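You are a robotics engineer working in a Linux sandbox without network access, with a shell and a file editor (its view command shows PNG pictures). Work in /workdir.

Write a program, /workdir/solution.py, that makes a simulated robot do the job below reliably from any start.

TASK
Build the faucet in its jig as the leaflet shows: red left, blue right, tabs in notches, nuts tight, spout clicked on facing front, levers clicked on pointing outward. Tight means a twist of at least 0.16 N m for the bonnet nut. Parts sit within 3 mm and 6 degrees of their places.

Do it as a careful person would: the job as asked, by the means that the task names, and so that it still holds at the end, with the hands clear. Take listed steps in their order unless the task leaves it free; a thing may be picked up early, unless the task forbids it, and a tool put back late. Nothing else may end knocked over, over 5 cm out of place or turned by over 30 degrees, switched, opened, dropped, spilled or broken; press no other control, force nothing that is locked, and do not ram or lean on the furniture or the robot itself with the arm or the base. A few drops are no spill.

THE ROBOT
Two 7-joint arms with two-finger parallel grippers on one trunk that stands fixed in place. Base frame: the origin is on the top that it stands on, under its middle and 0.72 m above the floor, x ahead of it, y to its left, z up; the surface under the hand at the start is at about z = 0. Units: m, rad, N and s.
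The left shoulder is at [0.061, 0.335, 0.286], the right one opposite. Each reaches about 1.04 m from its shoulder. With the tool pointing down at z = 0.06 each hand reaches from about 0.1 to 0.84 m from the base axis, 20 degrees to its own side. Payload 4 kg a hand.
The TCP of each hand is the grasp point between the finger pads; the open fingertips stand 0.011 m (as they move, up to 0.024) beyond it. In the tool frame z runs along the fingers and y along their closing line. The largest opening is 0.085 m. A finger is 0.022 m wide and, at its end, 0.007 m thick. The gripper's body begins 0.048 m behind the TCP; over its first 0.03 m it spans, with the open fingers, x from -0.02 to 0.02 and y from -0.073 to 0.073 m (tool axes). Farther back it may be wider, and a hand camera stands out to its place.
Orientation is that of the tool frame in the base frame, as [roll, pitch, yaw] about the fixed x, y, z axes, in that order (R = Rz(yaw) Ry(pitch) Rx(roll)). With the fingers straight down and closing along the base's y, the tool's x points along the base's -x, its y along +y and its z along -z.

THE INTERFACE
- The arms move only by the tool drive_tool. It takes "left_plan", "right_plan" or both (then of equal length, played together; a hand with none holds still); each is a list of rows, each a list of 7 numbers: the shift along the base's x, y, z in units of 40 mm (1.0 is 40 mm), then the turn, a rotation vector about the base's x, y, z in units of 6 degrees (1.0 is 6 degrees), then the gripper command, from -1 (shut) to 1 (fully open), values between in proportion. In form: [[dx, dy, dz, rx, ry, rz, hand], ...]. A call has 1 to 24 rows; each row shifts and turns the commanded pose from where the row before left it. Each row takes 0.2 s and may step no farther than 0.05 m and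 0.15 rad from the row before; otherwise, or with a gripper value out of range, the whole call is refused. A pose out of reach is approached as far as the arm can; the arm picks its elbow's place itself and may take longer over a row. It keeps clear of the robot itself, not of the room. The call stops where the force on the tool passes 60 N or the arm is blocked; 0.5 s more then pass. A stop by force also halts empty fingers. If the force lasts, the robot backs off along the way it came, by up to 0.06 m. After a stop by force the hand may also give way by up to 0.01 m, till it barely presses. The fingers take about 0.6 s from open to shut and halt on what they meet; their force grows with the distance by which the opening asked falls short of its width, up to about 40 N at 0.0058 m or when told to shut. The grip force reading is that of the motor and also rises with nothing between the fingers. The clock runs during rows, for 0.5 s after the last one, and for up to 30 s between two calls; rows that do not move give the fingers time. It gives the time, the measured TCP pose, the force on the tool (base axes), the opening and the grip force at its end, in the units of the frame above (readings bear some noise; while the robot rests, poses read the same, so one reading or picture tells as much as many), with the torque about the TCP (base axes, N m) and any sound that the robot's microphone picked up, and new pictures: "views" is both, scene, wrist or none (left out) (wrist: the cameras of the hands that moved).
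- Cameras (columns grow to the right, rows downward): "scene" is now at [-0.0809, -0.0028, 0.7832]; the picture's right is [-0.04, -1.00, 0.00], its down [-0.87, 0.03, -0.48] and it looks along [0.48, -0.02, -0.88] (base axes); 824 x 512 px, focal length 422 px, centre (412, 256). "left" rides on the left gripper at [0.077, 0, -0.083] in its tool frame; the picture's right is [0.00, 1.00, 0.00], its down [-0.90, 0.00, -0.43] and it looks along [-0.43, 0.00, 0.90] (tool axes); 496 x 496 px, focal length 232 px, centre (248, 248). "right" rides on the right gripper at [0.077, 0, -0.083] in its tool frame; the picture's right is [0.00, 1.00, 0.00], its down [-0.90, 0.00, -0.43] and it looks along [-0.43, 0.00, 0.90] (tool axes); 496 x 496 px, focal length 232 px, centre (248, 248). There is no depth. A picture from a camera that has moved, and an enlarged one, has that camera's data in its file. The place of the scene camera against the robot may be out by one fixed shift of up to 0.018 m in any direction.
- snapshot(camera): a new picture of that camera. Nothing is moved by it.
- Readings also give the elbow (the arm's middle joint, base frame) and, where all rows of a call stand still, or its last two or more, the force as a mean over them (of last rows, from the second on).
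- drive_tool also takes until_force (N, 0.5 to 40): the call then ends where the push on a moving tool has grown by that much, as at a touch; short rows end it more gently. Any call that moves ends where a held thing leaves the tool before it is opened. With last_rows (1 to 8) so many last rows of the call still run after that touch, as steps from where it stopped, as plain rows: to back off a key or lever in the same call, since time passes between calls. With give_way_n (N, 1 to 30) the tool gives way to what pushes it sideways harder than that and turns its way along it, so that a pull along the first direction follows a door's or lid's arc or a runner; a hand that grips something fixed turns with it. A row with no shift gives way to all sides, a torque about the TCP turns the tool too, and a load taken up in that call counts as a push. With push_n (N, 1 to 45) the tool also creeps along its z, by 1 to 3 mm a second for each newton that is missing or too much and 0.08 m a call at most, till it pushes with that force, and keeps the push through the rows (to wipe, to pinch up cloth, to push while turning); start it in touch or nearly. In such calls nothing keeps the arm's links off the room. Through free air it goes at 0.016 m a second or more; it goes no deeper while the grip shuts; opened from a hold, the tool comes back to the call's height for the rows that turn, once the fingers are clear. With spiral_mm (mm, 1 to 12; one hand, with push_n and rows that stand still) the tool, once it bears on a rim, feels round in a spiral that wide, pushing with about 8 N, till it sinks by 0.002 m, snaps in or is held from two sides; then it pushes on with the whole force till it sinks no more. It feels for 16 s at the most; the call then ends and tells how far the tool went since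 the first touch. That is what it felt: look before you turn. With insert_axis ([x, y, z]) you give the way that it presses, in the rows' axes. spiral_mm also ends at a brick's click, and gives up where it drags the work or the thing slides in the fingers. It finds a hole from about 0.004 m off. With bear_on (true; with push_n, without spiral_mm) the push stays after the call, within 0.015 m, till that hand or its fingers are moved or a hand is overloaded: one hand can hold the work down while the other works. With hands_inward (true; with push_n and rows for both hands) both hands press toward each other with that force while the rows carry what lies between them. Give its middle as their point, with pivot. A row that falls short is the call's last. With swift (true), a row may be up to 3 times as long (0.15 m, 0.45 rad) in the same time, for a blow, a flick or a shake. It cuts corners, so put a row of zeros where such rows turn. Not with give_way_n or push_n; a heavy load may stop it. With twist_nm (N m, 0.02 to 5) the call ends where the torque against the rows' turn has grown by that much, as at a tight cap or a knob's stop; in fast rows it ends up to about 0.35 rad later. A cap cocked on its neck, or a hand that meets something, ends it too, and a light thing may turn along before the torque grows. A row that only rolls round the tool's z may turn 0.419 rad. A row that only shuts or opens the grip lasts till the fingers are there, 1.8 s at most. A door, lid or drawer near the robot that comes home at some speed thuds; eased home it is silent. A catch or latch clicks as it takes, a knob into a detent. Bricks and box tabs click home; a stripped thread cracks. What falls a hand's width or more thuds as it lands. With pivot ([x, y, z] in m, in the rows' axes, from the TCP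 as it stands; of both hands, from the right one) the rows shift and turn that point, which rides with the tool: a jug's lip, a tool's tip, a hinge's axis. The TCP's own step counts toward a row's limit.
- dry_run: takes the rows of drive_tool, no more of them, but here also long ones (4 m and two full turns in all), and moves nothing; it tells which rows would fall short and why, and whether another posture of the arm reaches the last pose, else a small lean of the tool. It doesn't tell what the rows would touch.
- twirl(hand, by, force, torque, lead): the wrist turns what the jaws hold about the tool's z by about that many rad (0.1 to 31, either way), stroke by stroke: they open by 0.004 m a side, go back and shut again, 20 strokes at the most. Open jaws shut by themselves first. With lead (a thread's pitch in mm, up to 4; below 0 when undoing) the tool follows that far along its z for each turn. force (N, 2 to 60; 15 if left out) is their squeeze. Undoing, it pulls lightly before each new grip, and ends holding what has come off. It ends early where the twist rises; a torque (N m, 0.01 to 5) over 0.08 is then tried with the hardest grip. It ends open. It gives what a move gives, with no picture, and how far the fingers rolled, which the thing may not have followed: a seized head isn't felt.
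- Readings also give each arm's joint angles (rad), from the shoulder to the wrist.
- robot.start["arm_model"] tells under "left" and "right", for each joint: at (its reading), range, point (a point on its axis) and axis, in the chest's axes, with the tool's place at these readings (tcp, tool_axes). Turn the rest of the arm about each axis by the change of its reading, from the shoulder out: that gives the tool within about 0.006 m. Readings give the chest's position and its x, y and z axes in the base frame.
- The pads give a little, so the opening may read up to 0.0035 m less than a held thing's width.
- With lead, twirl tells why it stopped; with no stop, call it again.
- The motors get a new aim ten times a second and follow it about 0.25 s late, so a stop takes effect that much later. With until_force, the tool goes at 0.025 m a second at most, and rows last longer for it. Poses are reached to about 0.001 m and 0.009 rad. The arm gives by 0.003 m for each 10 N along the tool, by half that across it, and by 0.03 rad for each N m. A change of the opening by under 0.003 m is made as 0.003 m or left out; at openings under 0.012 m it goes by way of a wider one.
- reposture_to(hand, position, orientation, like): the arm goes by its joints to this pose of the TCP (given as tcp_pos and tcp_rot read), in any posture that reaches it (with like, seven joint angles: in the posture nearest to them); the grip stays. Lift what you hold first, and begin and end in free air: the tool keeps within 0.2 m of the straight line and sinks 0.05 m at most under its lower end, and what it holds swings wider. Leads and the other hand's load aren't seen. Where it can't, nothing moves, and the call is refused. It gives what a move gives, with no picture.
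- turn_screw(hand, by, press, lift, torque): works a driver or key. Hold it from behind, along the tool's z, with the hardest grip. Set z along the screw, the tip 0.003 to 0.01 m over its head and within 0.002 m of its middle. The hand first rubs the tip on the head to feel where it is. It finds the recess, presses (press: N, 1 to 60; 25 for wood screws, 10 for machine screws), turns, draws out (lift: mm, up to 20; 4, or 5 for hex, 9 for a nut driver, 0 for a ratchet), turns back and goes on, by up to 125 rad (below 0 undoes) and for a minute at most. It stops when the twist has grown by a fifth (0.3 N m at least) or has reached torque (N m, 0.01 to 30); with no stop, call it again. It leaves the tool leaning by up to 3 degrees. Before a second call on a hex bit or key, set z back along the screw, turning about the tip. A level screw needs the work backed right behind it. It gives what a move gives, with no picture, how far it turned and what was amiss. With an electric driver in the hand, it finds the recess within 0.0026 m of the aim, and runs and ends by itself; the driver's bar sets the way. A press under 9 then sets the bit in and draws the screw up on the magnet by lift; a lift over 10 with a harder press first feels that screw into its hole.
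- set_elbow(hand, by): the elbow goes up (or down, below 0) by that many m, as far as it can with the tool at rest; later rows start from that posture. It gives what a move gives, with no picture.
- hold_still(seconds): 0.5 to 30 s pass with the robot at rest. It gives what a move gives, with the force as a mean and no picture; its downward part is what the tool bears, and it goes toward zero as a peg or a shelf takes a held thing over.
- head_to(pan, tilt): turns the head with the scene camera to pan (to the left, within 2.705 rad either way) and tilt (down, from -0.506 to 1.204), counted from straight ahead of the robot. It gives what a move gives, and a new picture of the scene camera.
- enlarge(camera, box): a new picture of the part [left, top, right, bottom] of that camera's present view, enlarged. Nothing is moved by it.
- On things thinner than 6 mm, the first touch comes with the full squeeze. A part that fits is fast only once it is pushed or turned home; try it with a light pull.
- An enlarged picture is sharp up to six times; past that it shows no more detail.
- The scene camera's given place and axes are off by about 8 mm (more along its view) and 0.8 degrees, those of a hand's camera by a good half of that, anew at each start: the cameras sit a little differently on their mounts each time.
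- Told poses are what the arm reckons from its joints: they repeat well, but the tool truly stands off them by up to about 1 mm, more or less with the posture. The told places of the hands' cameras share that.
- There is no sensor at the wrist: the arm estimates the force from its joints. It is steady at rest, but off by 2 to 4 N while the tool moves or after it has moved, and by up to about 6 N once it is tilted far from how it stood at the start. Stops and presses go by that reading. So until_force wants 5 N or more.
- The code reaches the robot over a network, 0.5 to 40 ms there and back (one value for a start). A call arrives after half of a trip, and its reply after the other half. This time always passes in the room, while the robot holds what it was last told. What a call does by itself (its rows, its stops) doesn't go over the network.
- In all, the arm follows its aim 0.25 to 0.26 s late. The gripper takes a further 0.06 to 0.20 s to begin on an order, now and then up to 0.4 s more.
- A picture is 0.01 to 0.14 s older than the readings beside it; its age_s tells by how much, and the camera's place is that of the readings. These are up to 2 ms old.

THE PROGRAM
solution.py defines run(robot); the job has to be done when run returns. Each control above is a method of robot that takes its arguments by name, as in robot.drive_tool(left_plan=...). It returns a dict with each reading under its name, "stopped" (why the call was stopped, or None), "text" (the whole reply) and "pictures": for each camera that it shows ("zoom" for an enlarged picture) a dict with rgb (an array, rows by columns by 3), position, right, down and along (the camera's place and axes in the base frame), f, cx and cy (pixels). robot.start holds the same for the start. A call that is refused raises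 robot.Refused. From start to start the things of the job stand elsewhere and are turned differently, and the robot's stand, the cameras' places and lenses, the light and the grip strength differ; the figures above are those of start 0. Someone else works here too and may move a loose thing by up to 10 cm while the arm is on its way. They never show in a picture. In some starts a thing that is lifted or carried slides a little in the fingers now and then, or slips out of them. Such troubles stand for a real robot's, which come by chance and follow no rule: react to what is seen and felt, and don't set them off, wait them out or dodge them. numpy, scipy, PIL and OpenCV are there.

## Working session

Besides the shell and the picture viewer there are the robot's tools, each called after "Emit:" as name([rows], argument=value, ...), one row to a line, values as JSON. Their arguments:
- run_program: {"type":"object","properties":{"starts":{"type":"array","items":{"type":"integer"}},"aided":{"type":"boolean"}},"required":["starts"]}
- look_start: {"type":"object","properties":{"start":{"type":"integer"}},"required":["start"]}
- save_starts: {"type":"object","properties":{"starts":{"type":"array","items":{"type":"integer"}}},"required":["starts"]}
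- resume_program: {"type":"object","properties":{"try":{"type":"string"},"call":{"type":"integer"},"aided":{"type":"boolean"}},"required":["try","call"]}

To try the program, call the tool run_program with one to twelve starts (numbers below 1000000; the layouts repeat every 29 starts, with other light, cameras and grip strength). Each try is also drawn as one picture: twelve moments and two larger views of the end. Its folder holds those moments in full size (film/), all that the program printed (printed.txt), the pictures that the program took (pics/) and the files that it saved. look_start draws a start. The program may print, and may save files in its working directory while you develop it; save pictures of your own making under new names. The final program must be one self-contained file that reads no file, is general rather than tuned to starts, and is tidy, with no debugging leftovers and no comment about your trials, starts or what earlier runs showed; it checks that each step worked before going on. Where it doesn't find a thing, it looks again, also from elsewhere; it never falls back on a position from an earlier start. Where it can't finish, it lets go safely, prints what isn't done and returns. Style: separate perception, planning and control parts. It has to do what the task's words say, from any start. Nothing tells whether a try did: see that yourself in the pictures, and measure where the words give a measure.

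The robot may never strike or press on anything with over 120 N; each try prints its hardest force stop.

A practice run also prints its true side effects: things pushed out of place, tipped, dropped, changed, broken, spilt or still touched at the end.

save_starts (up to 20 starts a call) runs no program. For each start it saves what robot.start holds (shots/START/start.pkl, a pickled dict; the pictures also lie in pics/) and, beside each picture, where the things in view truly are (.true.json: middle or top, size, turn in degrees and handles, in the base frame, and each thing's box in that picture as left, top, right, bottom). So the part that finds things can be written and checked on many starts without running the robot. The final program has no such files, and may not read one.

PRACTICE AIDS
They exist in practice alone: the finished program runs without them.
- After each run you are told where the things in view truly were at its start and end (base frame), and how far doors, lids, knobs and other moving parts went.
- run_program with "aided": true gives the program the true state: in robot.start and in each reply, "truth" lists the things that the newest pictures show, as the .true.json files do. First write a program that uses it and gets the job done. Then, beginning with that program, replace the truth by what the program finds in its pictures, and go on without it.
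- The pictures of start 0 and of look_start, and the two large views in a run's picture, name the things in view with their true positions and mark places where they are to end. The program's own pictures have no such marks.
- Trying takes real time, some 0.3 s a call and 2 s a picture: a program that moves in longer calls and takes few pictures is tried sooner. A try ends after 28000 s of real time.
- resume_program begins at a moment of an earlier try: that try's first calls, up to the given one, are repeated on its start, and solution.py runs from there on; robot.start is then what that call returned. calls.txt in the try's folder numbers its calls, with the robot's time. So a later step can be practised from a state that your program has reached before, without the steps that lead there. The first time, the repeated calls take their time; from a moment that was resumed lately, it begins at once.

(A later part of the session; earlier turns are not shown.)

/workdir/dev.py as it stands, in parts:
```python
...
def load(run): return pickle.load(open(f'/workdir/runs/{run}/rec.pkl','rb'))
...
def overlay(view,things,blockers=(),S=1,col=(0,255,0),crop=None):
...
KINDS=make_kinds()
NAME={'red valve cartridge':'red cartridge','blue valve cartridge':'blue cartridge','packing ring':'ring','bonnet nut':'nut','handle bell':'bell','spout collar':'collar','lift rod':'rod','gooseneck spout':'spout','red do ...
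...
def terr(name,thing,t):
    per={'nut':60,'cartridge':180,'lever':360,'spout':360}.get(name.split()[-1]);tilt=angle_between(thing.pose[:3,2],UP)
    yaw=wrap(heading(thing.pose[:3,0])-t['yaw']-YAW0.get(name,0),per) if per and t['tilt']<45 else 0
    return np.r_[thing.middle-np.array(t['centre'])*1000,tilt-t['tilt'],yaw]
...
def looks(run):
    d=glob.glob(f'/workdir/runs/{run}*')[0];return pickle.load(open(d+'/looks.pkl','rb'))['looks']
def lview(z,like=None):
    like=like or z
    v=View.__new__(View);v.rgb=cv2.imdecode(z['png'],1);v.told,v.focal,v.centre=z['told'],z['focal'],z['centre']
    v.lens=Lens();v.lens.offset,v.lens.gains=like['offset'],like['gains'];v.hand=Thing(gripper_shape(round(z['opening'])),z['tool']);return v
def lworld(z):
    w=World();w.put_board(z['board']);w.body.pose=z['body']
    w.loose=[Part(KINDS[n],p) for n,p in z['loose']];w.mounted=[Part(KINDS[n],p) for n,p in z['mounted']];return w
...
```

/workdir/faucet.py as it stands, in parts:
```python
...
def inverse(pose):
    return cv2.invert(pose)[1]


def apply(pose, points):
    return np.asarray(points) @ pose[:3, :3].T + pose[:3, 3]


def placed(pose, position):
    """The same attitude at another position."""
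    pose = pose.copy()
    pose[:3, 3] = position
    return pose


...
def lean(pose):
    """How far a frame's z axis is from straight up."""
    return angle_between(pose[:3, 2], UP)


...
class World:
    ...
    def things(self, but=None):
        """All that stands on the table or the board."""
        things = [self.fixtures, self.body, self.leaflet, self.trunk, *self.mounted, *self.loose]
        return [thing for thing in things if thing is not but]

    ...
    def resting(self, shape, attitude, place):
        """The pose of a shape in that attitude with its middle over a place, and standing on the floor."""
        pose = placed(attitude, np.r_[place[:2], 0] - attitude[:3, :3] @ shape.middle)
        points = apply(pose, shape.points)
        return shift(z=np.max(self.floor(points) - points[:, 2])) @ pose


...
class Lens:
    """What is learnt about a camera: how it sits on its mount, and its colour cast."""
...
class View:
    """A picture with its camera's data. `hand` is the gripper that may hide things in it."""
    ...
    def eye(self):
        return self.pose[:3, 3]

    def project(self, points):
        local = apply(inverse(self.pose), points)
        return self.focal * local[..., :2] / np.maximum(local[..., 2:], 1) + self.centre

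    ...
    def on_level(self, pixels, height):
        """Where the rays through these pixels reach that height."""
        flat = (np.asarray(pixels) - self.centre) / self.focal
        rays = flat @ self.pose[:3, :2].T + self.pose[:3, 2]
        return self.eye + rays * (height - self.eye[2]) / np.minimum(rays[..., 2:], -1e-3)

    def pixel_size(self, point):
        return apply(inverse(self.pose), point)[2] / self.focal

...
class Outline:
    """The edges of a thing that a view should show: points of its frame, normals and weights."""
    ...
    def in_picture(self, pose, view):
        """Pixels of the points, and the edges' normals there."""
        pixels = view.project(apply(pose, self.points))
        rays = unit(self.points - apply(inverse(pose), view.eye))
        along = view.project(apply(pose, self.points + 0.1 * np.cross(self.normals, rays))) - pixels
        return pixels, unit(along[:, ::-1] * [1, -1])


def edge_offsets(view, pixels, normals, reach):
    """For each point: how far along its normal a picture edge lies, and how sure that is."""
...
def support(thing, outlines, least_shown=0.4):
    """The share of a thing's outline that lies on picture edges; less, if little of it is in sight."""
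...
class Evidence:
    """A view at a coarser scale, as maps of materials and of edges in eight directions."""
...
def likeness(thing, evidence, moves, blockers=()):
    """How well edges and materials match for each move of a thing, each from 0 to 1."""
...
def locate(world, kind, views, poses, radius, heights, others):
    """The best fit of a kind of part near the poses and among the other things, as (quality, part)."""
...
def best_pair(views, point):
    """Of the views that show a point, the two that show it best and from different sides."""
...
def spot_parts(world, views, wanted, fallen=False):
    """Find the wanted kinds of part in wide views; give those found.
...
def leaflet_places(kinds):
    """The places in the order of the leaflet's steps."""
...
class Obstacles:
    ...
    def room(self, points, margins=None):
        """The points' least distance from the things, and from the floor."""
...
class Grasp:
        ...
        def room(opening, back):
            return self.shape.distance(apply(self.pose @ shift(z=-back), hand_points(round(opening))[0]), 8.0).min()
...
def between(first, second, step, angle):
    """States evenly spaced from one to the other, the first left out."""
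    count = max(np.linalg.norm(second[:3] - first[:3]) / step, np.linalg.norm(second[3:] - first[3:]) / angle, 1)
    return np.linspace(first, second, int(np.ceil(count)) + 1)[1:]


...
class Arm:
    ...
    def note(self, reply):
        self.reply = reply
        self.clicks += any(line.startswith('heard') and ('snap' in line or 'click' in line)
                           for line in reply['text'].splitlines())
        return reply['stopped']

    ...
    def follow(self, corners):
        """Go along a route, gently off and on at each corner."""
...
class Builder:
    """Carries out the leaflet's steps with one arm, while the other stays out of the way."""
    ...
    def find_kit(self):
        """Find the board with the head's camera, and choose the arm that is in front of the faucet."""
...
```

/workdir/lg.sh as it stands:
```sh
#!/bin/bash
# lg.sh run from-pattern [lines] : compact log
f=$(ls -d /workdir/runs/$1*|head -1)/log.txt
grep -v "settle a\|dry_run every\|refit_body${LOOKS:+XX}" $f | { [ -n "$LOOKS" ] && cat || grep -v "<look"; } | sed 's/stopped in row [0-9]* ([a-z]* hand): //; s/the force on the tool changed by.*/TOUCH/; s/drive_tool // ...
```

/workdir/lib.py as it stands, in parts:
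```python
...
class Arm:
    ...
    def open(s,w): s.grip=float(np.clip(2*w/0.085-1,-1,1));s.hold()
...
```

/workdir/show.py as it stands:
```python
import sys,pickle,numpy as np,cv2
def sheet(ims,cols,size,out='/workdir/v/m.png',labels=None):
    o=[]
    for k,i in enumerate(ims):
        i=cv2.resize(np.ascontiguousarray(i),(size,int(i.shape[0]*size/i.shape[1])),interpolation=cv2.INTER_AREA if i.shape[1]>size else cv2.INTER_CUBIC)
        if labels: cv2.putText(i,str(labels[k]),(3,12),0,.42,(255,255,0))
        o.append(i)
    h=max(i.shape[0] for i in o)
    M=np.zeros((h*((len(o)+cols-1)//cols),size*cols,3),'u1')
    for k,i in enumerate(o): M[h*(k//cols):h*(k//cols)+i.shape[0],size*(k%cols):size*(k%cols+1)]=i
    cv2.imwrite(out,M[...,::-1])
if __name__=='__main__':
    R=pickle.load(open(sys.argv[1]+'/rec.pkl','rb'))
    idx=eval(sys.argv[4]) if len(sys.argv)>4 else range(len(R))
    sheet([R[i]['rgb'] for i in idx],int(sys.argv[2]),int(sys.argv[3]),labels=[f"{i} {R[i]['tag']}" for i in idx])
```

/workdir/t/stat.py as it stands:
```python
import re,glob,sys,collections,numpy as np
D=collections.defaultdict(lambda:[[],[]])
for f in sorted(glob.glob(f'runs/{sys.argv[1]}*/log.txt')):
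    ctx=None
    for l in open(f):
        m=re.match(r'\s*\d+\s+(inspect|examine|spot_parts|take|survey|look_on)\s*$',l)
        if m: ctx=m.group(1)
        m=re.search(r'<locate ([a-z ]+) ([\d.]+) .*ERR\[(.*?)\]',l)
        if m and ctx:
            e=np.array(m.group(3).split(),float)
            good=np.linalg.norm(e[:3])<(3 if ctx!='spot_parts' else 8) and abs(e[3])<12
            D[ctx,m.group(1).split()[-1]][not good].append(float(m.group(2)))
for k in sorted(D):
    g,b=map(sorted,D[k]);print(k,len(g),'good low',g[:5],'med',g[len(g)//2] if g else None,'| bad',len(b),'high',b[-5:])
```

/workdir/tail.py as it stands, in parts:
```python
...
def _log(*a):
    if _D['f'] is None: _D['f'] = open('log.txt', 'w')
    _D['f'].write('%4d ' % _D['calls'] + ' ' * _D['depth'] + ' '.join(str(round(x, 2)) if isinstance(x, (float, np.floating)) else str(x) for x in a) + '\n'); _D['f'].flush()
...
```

View /workdir/v/m.png

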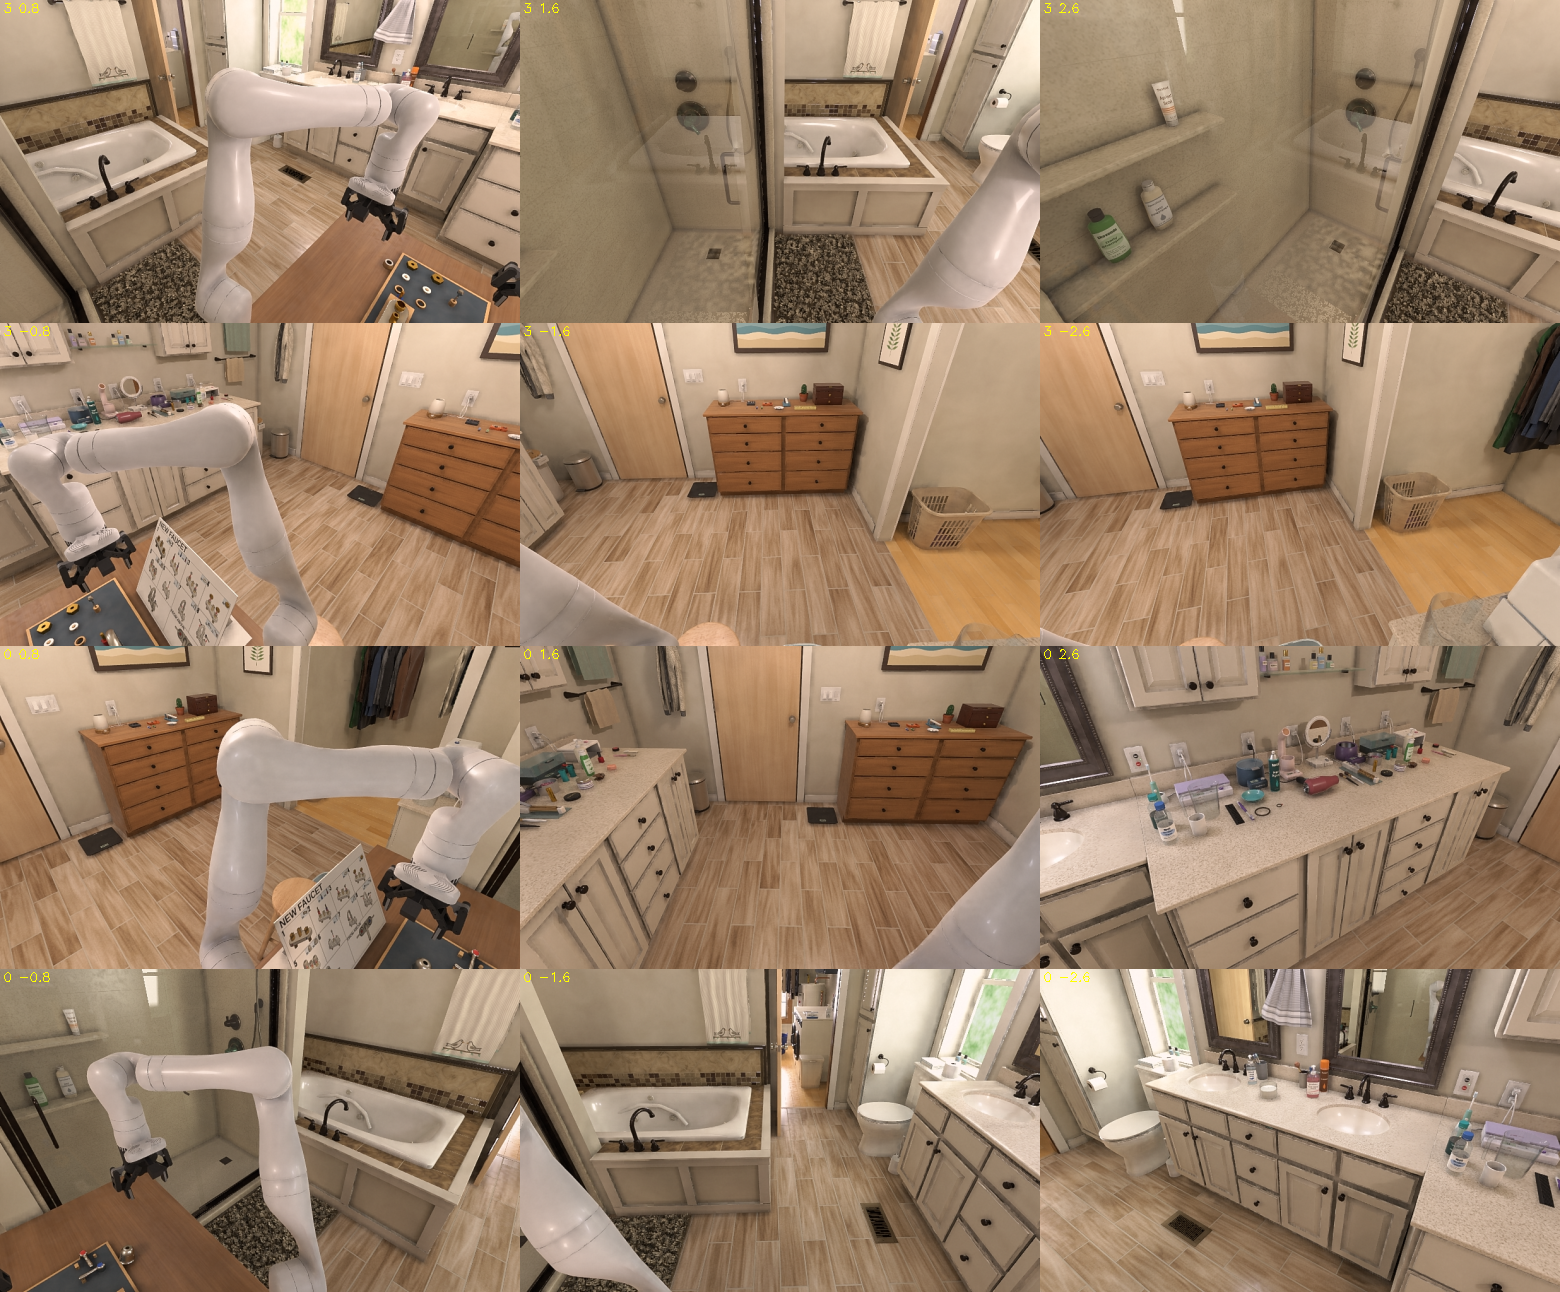

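```bash
cd /workdir && export OPENBLAS_NUM_THREADS=1 PYTHONPATH=$PYTHONPATH:/workdir; python - <<'E'
from dev import *
k=824/520
def pt(s,i,u,v,z=-720):
    R=pickle.load(open(f'runs/024_start{s}/room.pkl','rb'));V=View(R[i],Lens());return V.on_level([u*k,v*k],z),V.eye
print(pt(3,1,765-520,236),pt(3,1,760-520,320),pt(3,0,78,296),pt(3,0,95,320),pt(3,2,1388-1040,262))
print(pt(0,3,265,1180-969),pt(0,3,205,1225-969),pt(0,4,590-520,1270-969))
print('vanity top z=140',pt(0,2,1160-1040,912-646,140),pt(0,2,1508-1040,768-646,140),'foot',pt(0,2,1310-1040,950-646),pt(0,5,1410-1040,1265-969))
E
cat > hook.py <<'E'
def _run(robot):
    b = Builder(robot); b.find_kit(); a = b.arm
    def rep(tag):
        r = a.reply; _log('EL', tag, a.state, 'elbow', np.array(r[a.hand + '_elbow']) * 1000, 'q', np.degrees(r[a.hand + '_joint angles']))
    rep('start')
    def go(x, y, z, tw):
        st = np.array([x, y * a.reach.side, z, 0, 0, tw * a.reach.side], float)
        for s in between(a.aim, st, 120, 40):
            a.follow([s])
        rep('')
    for p in [(420, 60, 300, 180), (650, 60, 300, 180), (650, 60, 200, 90), (420, 60, 200, 120), (420, 60, 200, 260), (420, 60, 200, 20), (250, 100, 200, 120), (185, 170, 185, 120), (120, 130, 185, 120), (72, 110, 185, 120), (40, 110, 185, 120), (185, 170, 185, 120), (420, 60, 300, 180), (200, 60, 200, 210), (120, 60, 200, 210), (420, 60, 300, 180)]:
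        go(*p)
    for by in (0.1, -0.05, -0.1):
        a.note(robot.set_elbow(hand=a.hand, by=by)); rep('set %s' % by); go(420, 60, 300, 180); go(185, 170, 185, 120); go(72, 110, 185, 120); go(185, 170, 185, 120); go(420, 60, 300, 180)
E
```

```text
(array([-322.21, 1486.  , -720.  ]), array([-163.3,  114. ,  834.2])) (array([-300.98,  853.4 , -720.  ]), array([-163.3,  114. ,  834.2])) (array([-294.64, 1522.37, -720.  ]), array([-80.4,  81.5, 833.9])) (array([-258.24, 1287.74, -720.  ]), array([-80.4,  81.5, 833.9])) (array([-327.58, 1390.94, -720.  ]), array([-223.9,   94.3,  834.1]))
(array([ 1088.59, -1345.51,  -720.  ]), array([-80.4, -81.6, 834.2])) (array([1072.25, -710.65, -720.  ]), array([-80.4, -81.6, 834.2])) (array([  951.41, -1072.15,  -720.  ]), array([-163.2, -114. ,  834.2]))
vanity top z=140 (array([-924.94,  -36.01,  140.  ]), array([-257.9,   58.7,  834.2])) (array([-949.22, 2063.49,  140.  ]), array([-257.9,   58.7,  834.2])) foot (array([-1005.74,   578.17,  -720.  ]), array([-257.9,   58.7,  834.2])) (array([-1427.02,    26.06,  -720.  ]), array([-257.8,  -58.7,  834.2]))
```

Emit:
run_program(starts=[0])

```text
start 0: the program ran to its end; ended at 129 s after 83 calls; force stops 0; side effects: none; picture: runs/025_start0/film.png
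truly, at the start (base frame, m): red valve cartridge middle [0.293, 0.043, 0.042], turned -111.0 degrees; packing ring middle [0.17, -0.082, 0.022], turned 0.0 degrees; handle bell middle [0.588, -0.154, 0.028], turned -123.0 degrees; blue valve cartridge middle [0.014, -0.082, 0.009], turned -90.0 degrees; packing ring middle [0.17, -0.017, 0.022], turned 0.0 degrees; handle bell middle [0.528, 0.044, 0.035], turned 171.0 degrees; spout collar middle [0.237, 0.039, 0.023], turned -84.0 degrees; lift rod middle [0.16, 0.053, 0.051], turned 0.0 degrees; bonnet nut middle [0.105, -0.082, 0.02], turned 0.0 degrees; red dot lever middle [0.667, -0.054, 0.02], turned 4.0 degrees; bonnet nut middle [0.105, -0.012, 0.02], turned 0.0 degrees; blue dot lever middle [0.605, -0.053, 0.024], turned 90.0 degrees; gooseneck spout middle [0.385, 0.058, 0.082], turned 90.0 degrees; leaflet middle [0.414, 0.282, 0.133], turned 0.0 degrees; faucet body middle [0.38, -0.062, 0.06], turned 0.0 degrees; faucet parts board middle [0.38, 0.008, 0.036], turned 0.0 degrees
truly, at the end (base frame, m): red valve cartridge middle [0.293, 0.043, 0.042], turned -111.0 degrees; packing ring middle [0.17, -0.082, 0.022], turned 0.0 degrees; handle bell middle [0.588, -0.154, 0.028], turned -123.0 degrees; blue valve cartridge middle [0.014, -0.082, 0.009], turned -90.0 degrees; packing ring middle [0.17, -0.017, 0.022], turned 0.0 degrees; handle bell middle [0.528, 0.044, 0.035], turned 171.0 degrees; spout collar middle [0.237, 0.039, 0.023], turned -84.0 degrees; lift rod middle [0.16, 0.053, 0.051], turned 0.0 degrees; bonnet nut middle [0.105, -0.082, 0.02], turned 0.0 degrees; red dot lever middle [0.667, -0.054, 0.02], turned 4.0 degrees; bonnet nut middle [0.105, -0.012, 0.02], turned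 0.0 degrees; blue dot lever middle [0.605, -0.053, 0.024], turned 90.0 degrees; gooseneck spout middle [0.385, 0.058, 0.082], turned 90.0 degrees; faucet body middle [0.38, -0.062, 0.06], turned 0.0 degrees; faucet parts board middle [0.38, 0.008, 0.036], turned 0.0 degrees; leaflet middle [0.414, 0.282, 0.133], turned 0.0 degrees
```

```bash
cd /workdir && rm hook.py; grep "EL\|reach\|block" runs/025_start0/log.txt | sed 's/  */ /g' | cut -c1-190
```

```text
 5 EL start [ 350. -399.7 399.9 0.2 -0.1 -0.2] elbow [ 41. -457.9 686. ] q [ -92.6 18.7 -102.6 90.2 18.1 93.7 170.4]
 10 EL [ 420.2 -59.8 299.3 -0.3 0.2 -179.8] elbow [ 235.1 -303.9 668.2] q [ 10.7 25.4 -40.5 81.8 16.5 79.3 -51.5]
 12 EL [ 649.7 -59.9 299.9 -0.1 0. -180.1] elbow [ 393.1 -213.9 516.1] q [ 20.2 57.3 -31.4 18.3 27.4 106.8 -30.1]
 15 EL [650.6 -60.5 199.4 -0.1 0. -90.1] elbow [ 411.1 -264.1 509. ] q [ 11.9 58.6 -44.3 41.3 36.7 89.3 50.6]
 17 EL [ 420.2 -60.2 200.1 -0.2 -0.4 -119.8] elbow [ 277. -305. 646.1] q [ 8.4 31.9 -44.1 94.1 24.6 64. 1. ]
 21 EL [ 420.5 -59.6 199.6 0.2 -0. -260.1] elbow [ 218.9 -244.1 666. ] q [ 30.3 25.5 -9.2 94.8 4.4 59.9 -120.8]
 27 EL [420.4 -60.1 199.8 0.3 0. -20.2] elbow [ 346.1 -355.1 593.9] q [ -3.1 43.8 -70.1 93.7 42.6 73.3 85.1]
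 30 EL [ 250.3 -100.4 199.8 -0.1 -0.2 -120. ] elbow [ 151. -332. 697.] q [ 3.5 13.2 -54.7 119.9 13.7 53.2 -5.6]
 31 EL [ 185.5 -169.4 184.5 0.1 -0.1 -119.8] elbow [ 16.1 -332. 704. ] q [ -8.1 -5.1 -54.3 135. -5.5 48. 17.7]
 32 EL [ 120.4 -130. 184.7 -0.1 -0.2 -119.8] elbow [ 2. -333. 703.] q [ -6.2 -7. -70.7 134. -8.5 48.6 1.5]
 33 EL [ 72.2 -110.3 184.5 -0.1 -0.2 -119.8] elbow [ -15. -331.1 700. ] q [ -7.7 -9.2 -83. 132.5 -11.9 49.3 -7.1]
 34 EL [ 39.8 -109.8 184.4 -0. -0.3 -119.8] elbow [ -36.9 -338.9 694.9] q [ -1. -12.4 -81.9 132.4 -15.6 50.4 -10.4]
 36 EL [ 185.5 -170.1 184.8 0. 0. -119.8] elbow [ 21.8 -337. 704.9] q [ -1.3 -4.5 -48.4 135.1 -4.5 48. 16.3]
 39 EL [ 421. -59.9 300.1 -0.1 0.3 -180. ] elbow [ 227.9 -297.8 671. ] q [ 12.9 24.4 -36.3 81.7 14.4 78.8 -49.6]
 42 EL [ 201.5 -60.3 199.5 -0. 0. -209.9] elbow [ 125.9 -297.9 700.1] q [ 30.8 10.5 -35.8 119.3 7.8 52.4 -100.8]
 43 EL [ 121.1 -60.5 199. -0.1 -0.1 -209.8] elbow [ 100.2 -305.9 704.2] q [ 39.9 6.9 -40.3 123.5 5.7 51.5 -113.4]
 47 EL [ 420.7 -61.1 300. 0.1 0.1 -179.9] elbow [ 222.9 -298. 672. ] q [ 13.4 23.7 -34.8 82.3 13.4 78.1 -48.7]
 48 . set_elbow {'by': 0.1} t 83.1 [420.3 -60.3 299.7] F [-0.1 1.7 0.7] w 85.1 None ['right hand out of reach, approached as far as the arm can: row 1']
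 48 EL set 0.1 [ 420.3 -60.3 299.7 0.1 -0. -180. ] elbow [ 203.1 -278.2 678.1] q [ 22.1 21.5 -21.3 82.7 7.7 77.1 -43.7]
 49 EL [ 420.4 -60.4 299.7 0.1 -0. -180. ] elbow [ 203.1 -278.2 678.1] q [ 22.1 21.5 -21.3 82.7 7.8 77.1 -43.7]
 52 EL [ 184.3 -170.6 184.4 -0.1 -0.4 -120.4] elbow [ 29.9 -346.2 704.9] q [ 17.1 -4.1 -32.4 135.7 -2.4 47.7 11.8]
 54 EL [ 71.3 -110.2 184.8 0.2 -0.1 -120. ] elbow [ 54. -343. 705.9] q [ 30.9 -0.8 -54. 132.9 -0.8 47.4 -24.3]
 56 EL [ 184.5 -170.9 184.5 0.4 0.3 -120.1] elbow [ 30. -346. 705.2] q [ 17.2 -4.1 -31.1 135.7 -3.5 47.7 14. ]
 59 EL [ 420.5 -60. 300. 0.2 0.2 -180.2] elbow [ 202.9 -276.1 677.8] q [ 22.8 21.5 -20.2 82.6 7.2 77.2 -43.5]
 60 EL set -0.05 [ 420.4 -60.4 299.8 -0.1 -0.1 -180.1] elbow [ 300.9 -350.1 630.1] q [ -2.4 35.8 -70.3 81.7 33.7 85.6 -66.8]
 61 EL [ 420.2 -60.3 300. -0.2 -0.1 -180.1] elbow [ 300.9 -350.1 631. ] q [ -2.4 35.8 -70.2 81.7 33.6 85.6 -66.8]
 64 EL [ 184.8 -170.7 185.1 -0.1 -0.2 -120.4] elbow [ 261.1 -438.1 640.1] q [ -24.9 33.6 -107.1 134.9 37. 62. -45.3]
 66 EL [ 71.2 -110.2 185.3 -0.2 -0.3 -120. ] elbow [ 184.1 -329. 687.8] q [ 6.1 17.9 -94.9 132.3 23.3 51.9 -56.2]
 68 EL [ 184.7 -170.7 184.9 0.1 0.2 -119.9] elbow [ 263.1 -440.1 638.1] q [ -25. 34. -107.2 134.9 37.1 62. -44.8]
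 71 EL [ 419.9 -60.5 299.3 0.1 -0.1 -180. ] elbow [ 299.2 -349.8 631.8] q [ -2.6 35.5 -69.8 82. 33.1 85. -66.3]
 72 EL set -0.1 [ 419.9 -60.1 299.4 0.1 -0.2 -179.9] elbow [ 401.9 -364. 529. ] q [ -3.6 55.5 -101.1 82. 56.5 103.6 -85.9]
 73 EL [ 419.9 -60.2 299.7 0.1 -0.2 -180. ] elbow [ 401. -364. 530.1] q [ -3.6 55.4 -101. 81.9 56.4 103.5 -85.9]
 76 EL [ 184.9 -170.4 184.4 0.3 -0.4 -120.1] elbow [ 410. -388. 512.] q [ -7.1 58.2 -120.5 135.4 47.8 85.9 -75.7]
 78 EL [ 71.2 -110. 184.7 0.1 -0.3 -120.2] elbow [ 332. -250. 597.2] q [ 19.2 43.2 -108. 132.7 44.1 70.4 -91.6]
 80 EL [ 184.8 -170.7 184.4 0.4 0. -120.2] elbow [ 410. -391.1 510.9] q [ -7.5 58.4 -120.4 135.3 47.7 85.7 -75.3]
 83 EL [ 420.1 -59.9 299.7 -0.2 -0.1 -180.1] elbow [ 390.9 -364.9 543.1] q [ -3.9 53.1 -97.7 81.6 54. 101.3 -84. ]
```

```bash
cd /workdir
LOOKS=1 ./lg.sh 023_start36 "" 90 | grep "collar\|spot_parts\|survey" | cut -c1-140; python t/stat.py 023 | grep spot_parts
```

```text
('spot_parts', 'bell') 34 good low [0.36, 0.38, 0.38, 0.38, 0.39] med 0.46 | bad 9 high [0.2, 0.26, 0.26, 0.26, 0.37]
('spot_parts', 'cartridge') 16 good low [0.34, 0.36, 0.37, 0.39, 0.39] med 0.41 | bad 7 high [0.09, 0.09, 0.11, 0.14, 0.17]
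('spot_parts', 'collar') 12 good low [0.2, 0.2, 0.2, 0.22, 0.22] med 0.61 | bad 17 high [0.29, 0.32, 0.34, 0.35, 0.58]
('spot_parts', 'lever') 22 good low [0.05, 0.45, 0.49, 0.54, 0.55] med 0.59 | bad 21 high [0.19, 0.2, 0.23, 0.25, 0.26]
('spot_parts', 'nut') 20 good low [0.49, 0.53, 0.53, 0.54, 0.54] med 0.58 | bad 8 high [0.05, 0.05, 0.05, 0.05, 0.06]
('spot_parts', 'ring') 16 good low [0.72, 0.72, 0.73, 0.75, 0.75] med 0.79 | bad 0 high []
('spot_parts', 'rod') 8 good low [0.59, 0.61, 0.62, 0.63, 0.64] med 0.64 | bad 0 high []
('spot_parts', 'spout') 19 good low [0.32, 0.32, 0.4, 0.4, 0.4] med 0.44 | bad 20 high [0.22, 0.22, 0.22, 0.22, 0.22]sed: -e expression #1, char 0: no previous regular expression
```

```bash
cd /workdir && LOOKS=1 ./lg.sh 023_start36 "." 110 | grep "collar\|spot_parts\|survey\|<look" | cut -c1-140 | awk '!/<look/ || NR<12'; echo; grep -h "locate collar 0.58\|locate bell 0.37" runs/023*/log.txt | cut -c1-140
```

```text
 11 <look 0 [155.3 -54.9 304.6 -0. 0. -269.5] 
 14 <look 1 [242.7 -52.5 309.6 -0.1 0.1 -270. ] 
 16 <look 2 [337.3 -52. 309.7 -0.1 0.1 -270. ] 
 18 <look 3 [427.8 -52.2 309.5 -0.1 0.1 -270. ] 
 20 <look 4 [522.5 -52.2 309.8 0. 0.1 -270. ] 
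 22 <look 5 [612.1 -52.1 309.4 0. 0.1 -270. ] 
 25 <look 6 [381.9 -61.8 259.3 -0.1 -0. -269.9] 
 28 <look 7 [381.6 -61.2 199.6 -0.2 0.1 -190.3] 
 30 <look 8 [381. -62. 199.4 0.1 -0.1 -100.3] 
 32 <look 9 [381.6 -61.5 199.7 0.2 0.2 9.8] 
 32 spot_parts
 32 <locate collar 0.35 [529.3 45.9 14.2 31.6 28.8] ERR[233.6 185.3 4.6 -3.4 0. ] 
 32 <locate collar 0.2 [618.8 -153.1 7. 11.8 -5.9] ERR[319.5 -17.5 -1.2 -23.2 0. ] 
 32 <locate collar 0.22 [299.9 -130.4 11.2 36. -69.1] ERR[-0.9 0.2 1.1 1. 0. ] 
 32 <locate collar 0.0 
 32 <locate collar 0.0 
 32 <locate collar 0.22 [299.9 -130.4 11.2 36. -69.1] ERR[-0.9 0.2 1.1 1. 0. ] 
 32 <locate collar 0.0 
 32 <locate collar 0.23 [-45.6 -34.1 5.4 23. -176.5] ERR[-350.6 101.3 -3.5 -12. 0. ] 
 32 <spot_parts ['ring', 'ring', 'rod', 'blue lever', 'red lever', 'spout', 'nut', 'nut', 'red cartridge', 'blue cartridge', 'bell', 'bell']
 32 survey
 47 spot_parts
 47 <locate collar 0.2 [300.4 -130.6 10.2 35.9 -110.6] ERR[-0.7 -0.1 0.2 0.9 0. ] 
 47 <locate collar 0.21 [-46.7 -34.5 5.3 21.8 -176.1] ERR[-351.5 100.8 -3.5 -13.2 0. ] 
 47 <locate collar 0.18 [-54.4 -84.2 9.2 33.1 -179.1] ERR[-361.5 52.6 -0.6 -1.9 0. ] 
 47 <locate collar 0.2 [300.4 -130.6 10.2 35.9 -110.6] ERR[-0.7 -0.1 0.2 0.9 0. ] 
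 47 <locate collar 0.21 [-46.7 -34.5 5.3 21.8 -176.1] ERR[-351.5 100.8 -3.5 -13.2 0. ] 
 47 <locate collar 0.18 [-54.4 -84.2 9.2 33.1 -179.1] ERR[-361.5 52.6 -0.6 -1.9 0. ] 
 47 <spot_parts [] (2.1s)
 47 spot_parts
 47 <locate collar 0.2 [300.4 -130.6 10.2 35.9 -110.6] ERR[-0.7 -0.1 0.2 0.9 0. ] 
 47 <locate collar 0.29 [-61. -43.7 17.7 93.2 -121.4] ERR[-356.3 102.6 -1.9 58.2 0. ] 
 47 <locate collar 0.58 [-72.3 -105.3 21.2 118.6 -175. ] ERR[-363.6 31.8 -3.1 83.6 0. ] 
 47 <locate collar 0.24 [290.9 -118.2 20.7 90.8 92. ] ERR[-9. 7.8 1.5 55.8 0. ] 
 47 <spot_parts ['collar'] (2.6s)

  34    <locate bell 0.37 [192.1 154.2   4.3  15.9 118.6] ERR[ 1.4 -5.7  3.4 15.9  0. ] 
  47   <locate bell 0.37 [541.4  32.9  11.    4.6  63.3] ERR[-0.7 -1.2 -1.1  4.6  0. ] 
  47    <locate collar 0.58 [ -72.3 -105.3   21.2  118.6 -175. ] ERR[-363.6   31.8   -3.1   83.6    0. ] 
```

```bash
cd /workdir && export OPENBLAS_NUM_THREADS=1 PYTHONPATH=$PYTHONPATH:/workdir; cat > t/a.py <<'E'
from dev import *
L=pickle.load(open('runs/023_start36/looks.pkl','rb'))['looks'];w=lworld(L[16]);ph=[p for p in w.loose if p.kind.name=='collar'][0];w.loose.remove(ph)
V=[lview(z,L[16]) for z in L[10:16]]
ims=[]
for v in best_pair(V,ph.middle):
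    ims+= [v.rgb,overlay(v,[ph],[ph]+w.things(),S=3,crop=(ph.middle,40))];o=Outline(ph,v,w.things());print('ph',o.whole,o.weights.sum(),support(ph,[(v,o)]))
k=KINDS['collar'];pl=np.array([300,-137,28.]);pair=best_pair(V,pl)
sh,p=locate(w,k,pair,[w.resting(k.shape,a,pl) for a in k.rests],18,np.arange(-12,13,4),w.things());print(sh)
for v in pair:
    ims+= [overlay(v,[],S=3,crop=(p.middle,40)),overlay(v,[p],[p]+w.things(),S=3,crop=(p.middle,40))];o=Outline(p,v,w.things());print(o.whole,o.weights.sum(),support(p,[(v,o)]),likeness(p,[Evidence(v,p.middle,.6)],np.zeros((1,3)),w.things()))
sheet(ims,4,330)
E
python t/a.py
```

```text
ph 113.79695843162136 98.9257650002163 0.6943331761512478
0.2088380664344632
177.65441383834778 177.65441383834778 0.8261841809044058 (array([0.79]), array([0.18]))
177.4541013722009 177.4541013722009 0.8583820618014049 (array([0.83]), array([0.33]))
```

View /workdir/v/m.png

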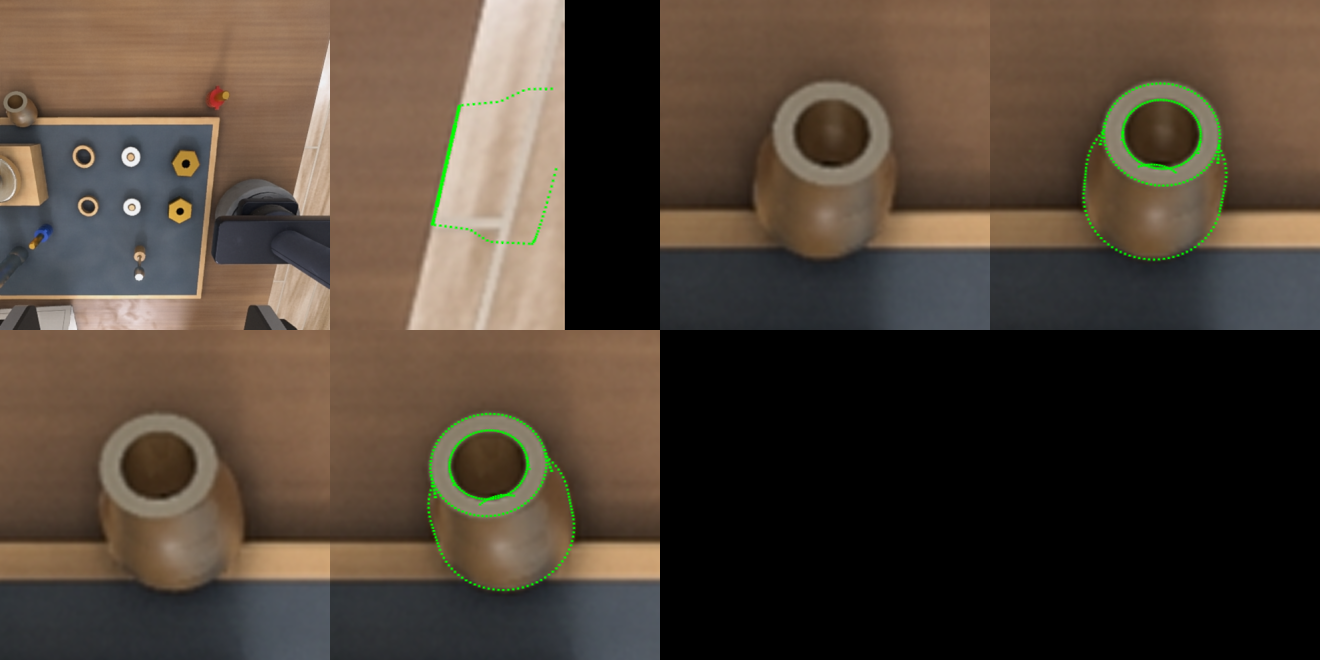

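```bash
cd /workdir && export OPENBLAS_NUM_THREADS=1 PYTHONPATH=$PYTHONPATH:/workdir; cat > t/t_score.py <<'E'
# records features of all fitted candidates
import faucet
from dev import *
REC=[];CTX={}
def feats(part,views,others):
    ms=[];ws=[];mn=[];gm=[];wh=0
    for v in views:
        o=Outline(part,v,others);wh+=o.whole
        if len(o.points)<3: continue
        px,n=o.in_picture(part.pose,v);s=edge_offsets(v,px,n,max(0.4/v.pixel_size(part.middle),1))[2]
        A=(n.T*o.weights)@n+np.eye(2)*1e-3;B=(n.T*o.weights*s)@n
        e=np.sort(np.linalg.eigvals(np.linalg.solve(A,B)).real);ws.append(o.weights.sum());ms.append(o.weights@s/ws[-1]);mn.append(e[0]);gm.append(np.sqrt(max(e[0]*e[1],0)))
    if not ws: return 0,0,0,0
    ws=np.array(ws);d=max(ws.sum(),.4*wh);return ws@ms/d,ws@mn/d,ws@gm/d,len(ws)
_loc=faucet.locate
def loc(w,kind,views,poses,radius,heights,others):
    sh,p=_loc(w,kind,views,poses,radius,heights,others)
    if p is not None:
        T=[t for t in CTX['truth'] if NAME.get(t['name'])==kind.name]
        e=min((terr(kind.name,p,t) for t in T),key=lambda e:np.linalg.norm(e[:3])) if T else np.ones(5)*99
        near=min([(np.linalg.norm(np.array(t['centre'])*1000-p.middle),NAME[t['name']]) for t in CTX['truth'] if t['name'] in NAME])
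        skin=likeness(p,[Evidence(v,p.middle,max(.6,kind.shape.radius/50)) for v in views],np.zeros((1,3)),others)[1][0]
        REC.append(dict(run=CTX['run'],ctx=CTX['c'],kind=kind.name,f=feats(p,views,others),skin=skin,err=e,near=near,local=apply(inverse(w.board.pose),p.middle),lean=lean(p.pose)))
    return sh,p
faucet.locate=loc
for d in sys.argv[2:]:
    L=pickle.load(open(d+'/looks.pkl','rb'))['looks'];CTX['run']=d
    z=L[10];w=lworld(z);w.loose=[];V=[lview(x,z) for x in L[:6]]
    CTX['truth']=list({(t['name'],tuple(t['centre'])):t for x in L[:10] for t in x['truth']}.values());CTX['c']='wide'
    wanted=[p.kind for p in leaflet_places(KINDS)];w.loose=faucet.spot_parts(w,V,wanted)
    CTX['c']='extra'
    faucet.spot_parts(w,V,[KINDS[n] for n in ('collar','bell','rod','red lever','ring','nut')],True)
    CTX['c']='close'
    for i,z in enumerate(L[:-1]):
        if 'inspect' in z['tag'] and 'inspect' in L[i+1]['tag'] and 'inspect' not in L[i-1]['tag']:
            w=lworld(z);CTX['truth']=L[i+1]['truth'];views=[lview(z),lview(L[i+1])]
            if not w.loose: continue
            part=min(w.loose,key=lambda p:np.linalg.norm(views[0].project(p.middle)-np.array(views[0].rgb.shape[:2])/2)+np.linalg.norm(views[1].project(p.middle)-np.array(views[1].rgb.shape[:2])/2));k=part.kind
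            if len(z['filled'])>6 and '022' in d: break
            loc(w,k,views,[part.pose]+[placed(p,part.middle-p[:3,:3]@k.shape.middle) for p in k.rests],9,np.arange(-12,13,2.4),w.things(but=part))
    pickle.dump(REC,open(sys.argv[1],'wb'))
E
(timeout 570 python t/t_score.py t/rec1.pkl runs/023_start* > t/o1 2>&1 &); timeout 560 python t/t_score.py t/rec2.pkl runs/022_start* runs/020_start*; cat t/o1
```

```text
(no output)
```

```bash
cd /workdir && export OPENBLAS_NUM_THREADS=1 PYTHONPATH=$PYTHONPATH:/workdir; cat > t/a.py <<'E'
from dev import *
R=pickle.load(open('t/rec1.pkl','rb'))+pickle.load(open('t/rec2.pkl','rb'));print(len(R),len({r['run'] for r in R}))
def good(r): return np.linalg.norm(r['err'][:3])<(8 if r['ctx']!='close' else 4) and abs(r['err'][3])<15
F={'mean*skin':lambda r:r['f'][0]*r['skin'],'min*skin':lambda r:r['f'][1]*r['skin'],'min*sqrt':lambda r:r['f'][1]*r['skin']**.5,'gm*sqrt':lambda r:r['f'][2]*r['skin']**.5}
for k in ('collar','bell','rod','spout','lever','cartridge','nut','ring'):
    G=[r for r in R if r['kind'].endswith(k) and good(r)]
    B=[r for r in R if r['kind'].endswith(k) and not good(r) and r['near'][0]>25]
    O=[r for r in R if r['kind'].endswith(k) and not good(r) and r['near'][0]<=25 and r['near'][1]!=r['kind']]
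    print(k,len(G),len(B),len(O))
    for n,f in F.items(): print('   ',n.ljust(10),np.sort([f(r) for r in G])[[0,1,2,3,len(G)//2]],'nothing',np.sort([f(r) for r in B])[-4:],'other',np.sort([f(r) for r in O])[-3:])
B=[r for r in R if not good(r) and r['near'][0]>25]
for r in sorted(B,key=F['min*sqrt'])[-12:]: print(r['run'][5:],r['ctx'],r['kind'],np.array(r['f']),round(r['skin'],2),r['local'].round(),round(r['lean']))
E
python t/a.py
```

```text
1431 16
collar 39 139 21
    mean*skin  [0.22 0.22 0.22 0.52 0.71] nothing [0.81 0.81 0.82 0.82] other [0.34 0.35 0.35]
    min*skin   [0.21 0.21 0.21 0.41 0.68] nothing [0.26 0.27 0.29 0.3 ] other [0.32 0.32 0.32]
    min*sqrt   [0.42 0.42 0.42 0.44 0.73] nothing [0.3  0.32 0.36 0.37] other [0.34 0.34 0.35]
    gm*sqrt    [0.43 0.43 0.43 0.53 0.76] nothing [0.38 0.39 0.4  0.42] other [0.36 0.36 0.37]
bell 86 117 20
    mean*skin  [0.36 0.38 0.38 0.38 0.47] nothing [0.45 0.47 0.52 0.54] other [0.26 0.26 0.31]
    min*skin   [0.3  0.31 0.33 0.35 0.43] nothing [0.26 0.29 0.31 0.37] other [0.22 0.23 0.23]
    min*sqrt   [0.34 0.35 0.38 0.41 0.49] nothing [0.29 0.36 0.37 0.44] other [0.24 0.25 0.26]
    gm*sqrt    [0.41 0.43 0.43 0.46 0.54] nothing [0.37 0.44 0.45 0.48] other [0.29 0.3  0.32]
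rod 23 125 3
    mean*skin  [0.59 0.61 0.62 0.63 0.66] nothing [0.4  0.4  0.45 0.47] other [0.12 0.14 0.15]
    min*skin   [0.55 0.56 0.57 0.58 0.62] nothing [0.18 0.18 0.22 0.26] other [0.05 0.07 0.11]
    min*sqrt   [0.58 0.59 0.61 0.61 0.66] nothing [0.21 0.21 0.24 0.28] other [0.08 0.12 0.15]
    gm*sqrt    [0.64 0.65 0.68 0.68 0.72] nothing [0.28 0.28 0.34 0.38] other [0.13 0.16 0.18]
spout 23 0 0
    mean*skin  [0.37 0.39 0.39 0.4  0.45] nothing [] other []
    min*skin   [0.32 0.34 0.35 0.36 0.4 ] nothing [] other []
    min*sqrt   [0.36 0.37 0.39 0.39 0.44] nothing [] other []
    gm*sqrt    [0.4  0.42 0.42 0.43 0.49] nothing [] other []
lever 50 155 34
    mean*skin  [0.05 0.05 0.5  0.54 0.6 ] nothing [0.34 0.36 0.37 0.38] other [0.16 0.21 0.3 ]
    min*skin   [0.03 0.04 0.46 0.51 0.58] nothing [0.21 0.22 0.23 0.25] other [0.15 0.2  0.26]
    min*sqrt   [0.07 0.1  0.49 0.53 0.6 ] nothing [0.25 0.28 0.28 0.29] other [0.32 0.32 0.32]
    gm*sqrt    [0.09 0.12 0.53 0.58 0.63] nothing [0.28 0.31 0.32 0.34] other [0.33 0.33 0.37]
cartridge 88 10 2
    mean*skin  [0.33 0.34 0.36 0.37 0.56] nothing [0.1  0.11 0.11 0.14] other [0.17 0.19]
    min*skin   [0.28 0.32 0.33 0.34 0.48] nothing [0.09 0.09 0.1  0.1 ] other [0.16 0.17]
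    min*sqrt   [0.37 0.41 0.42 0.43 0.55] nothing [0.19 0.2  0.2  0.22] other [0.29 0.32]
    gm*sqrt    [0.43 0.45 0.46 0.47 0.62] nothing [0.21 0.21 0.22 0.24] other [0.31 0.35]
nut 73 143 21
    mean*skin  [0.49 0.53 0.53 0.53 0.63] nothing [0.05 0.05 0.05 0.05] other [0.07 0.07 0.07]
    min*skin   [0.45 0.48 0.48 0.5  0.59] nothing [0.04 0.04 0.05 0.05] other [0.05 0.05 0.05]
    min*sqrt   [0.5  0.53 0.56 0.56 0.64] nothing [0.11 0.12 0.14 0.14] other [0.12 0.12 0.12]
    gm*sqrt    [0.55 0.58 0.6  0.6  0.68] nothing [0.14 0.15 0.15 0.15] other [0.16 0.16 0.16]
ring 69 182 1
    mean*skin  [0.68 0.7  0.7  0.7  0.78] nothing [0.29 0.29 0.32 0.32] other [0.04]
    min*skin   [0.64 0.66 0.67 0.67 0.76] nothing [0.07 0.07 0.1  0.12] other [0.03]
    min*sqrt   [0.7  0.72 0.72 0.72 0.8 ] nothing [0.12 0.12 0.12 0.15] other [0.09]
    gm*sqrt    [0.74 0.76 0.77 0.77 0.83] nothing [0.16 0.18 0.2  0.21] other [0.11]
023_start39 wide blue lever [0.39 0.35 0.38 2.  ] 0.64 [-326.  -35.    9.] 15
023_start22 extra rod [0.46 0.3  0.4  1.  ] 0.87 [-438. -135.    5.] 86
023_start22 extra bell [0.36 0.35 0.37 1.  ] 0.65 [-450.   24.   22.] 75
023_start39 wide blue lever [0.4  0.36 0.39 2.  ] 0.65 [-327.  -34.    6.] 14
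020_start1 extra bell [0.59 0.32 0.49 1.  ] 0.8 [-453.  -24.   33.] 43
022_start2 extra collar [0.48 0.33 0.41 1.  ] 0.78 [-462.   10.   16.] 109
020_start1 extra collar [0.58 0.4  0.49 1.  ] 0.67 [-462.   13.   16.] 109
022_start11 extra bell [0.47 0.44 0.46 1.  ] 0.66 [-449.  -26.   22.] 106
022_start10 extra collar [0.49 0.45 0.48 1.  ] 0.64 [-459.   27.   16.] 107
023_start22 extra collar [0.48 0.44 0.47 1.  ] 0.69 [-457.   15.   16.] 108
023_start15 extra bell [0.48 0.45 0.54 1.  ] 0.7 [-449.  -20.   22.] 104
020_start1 extra bell [0.55 0.52 0.57 1.  ] 0.71 [-450.  -24.   22.] 105
```

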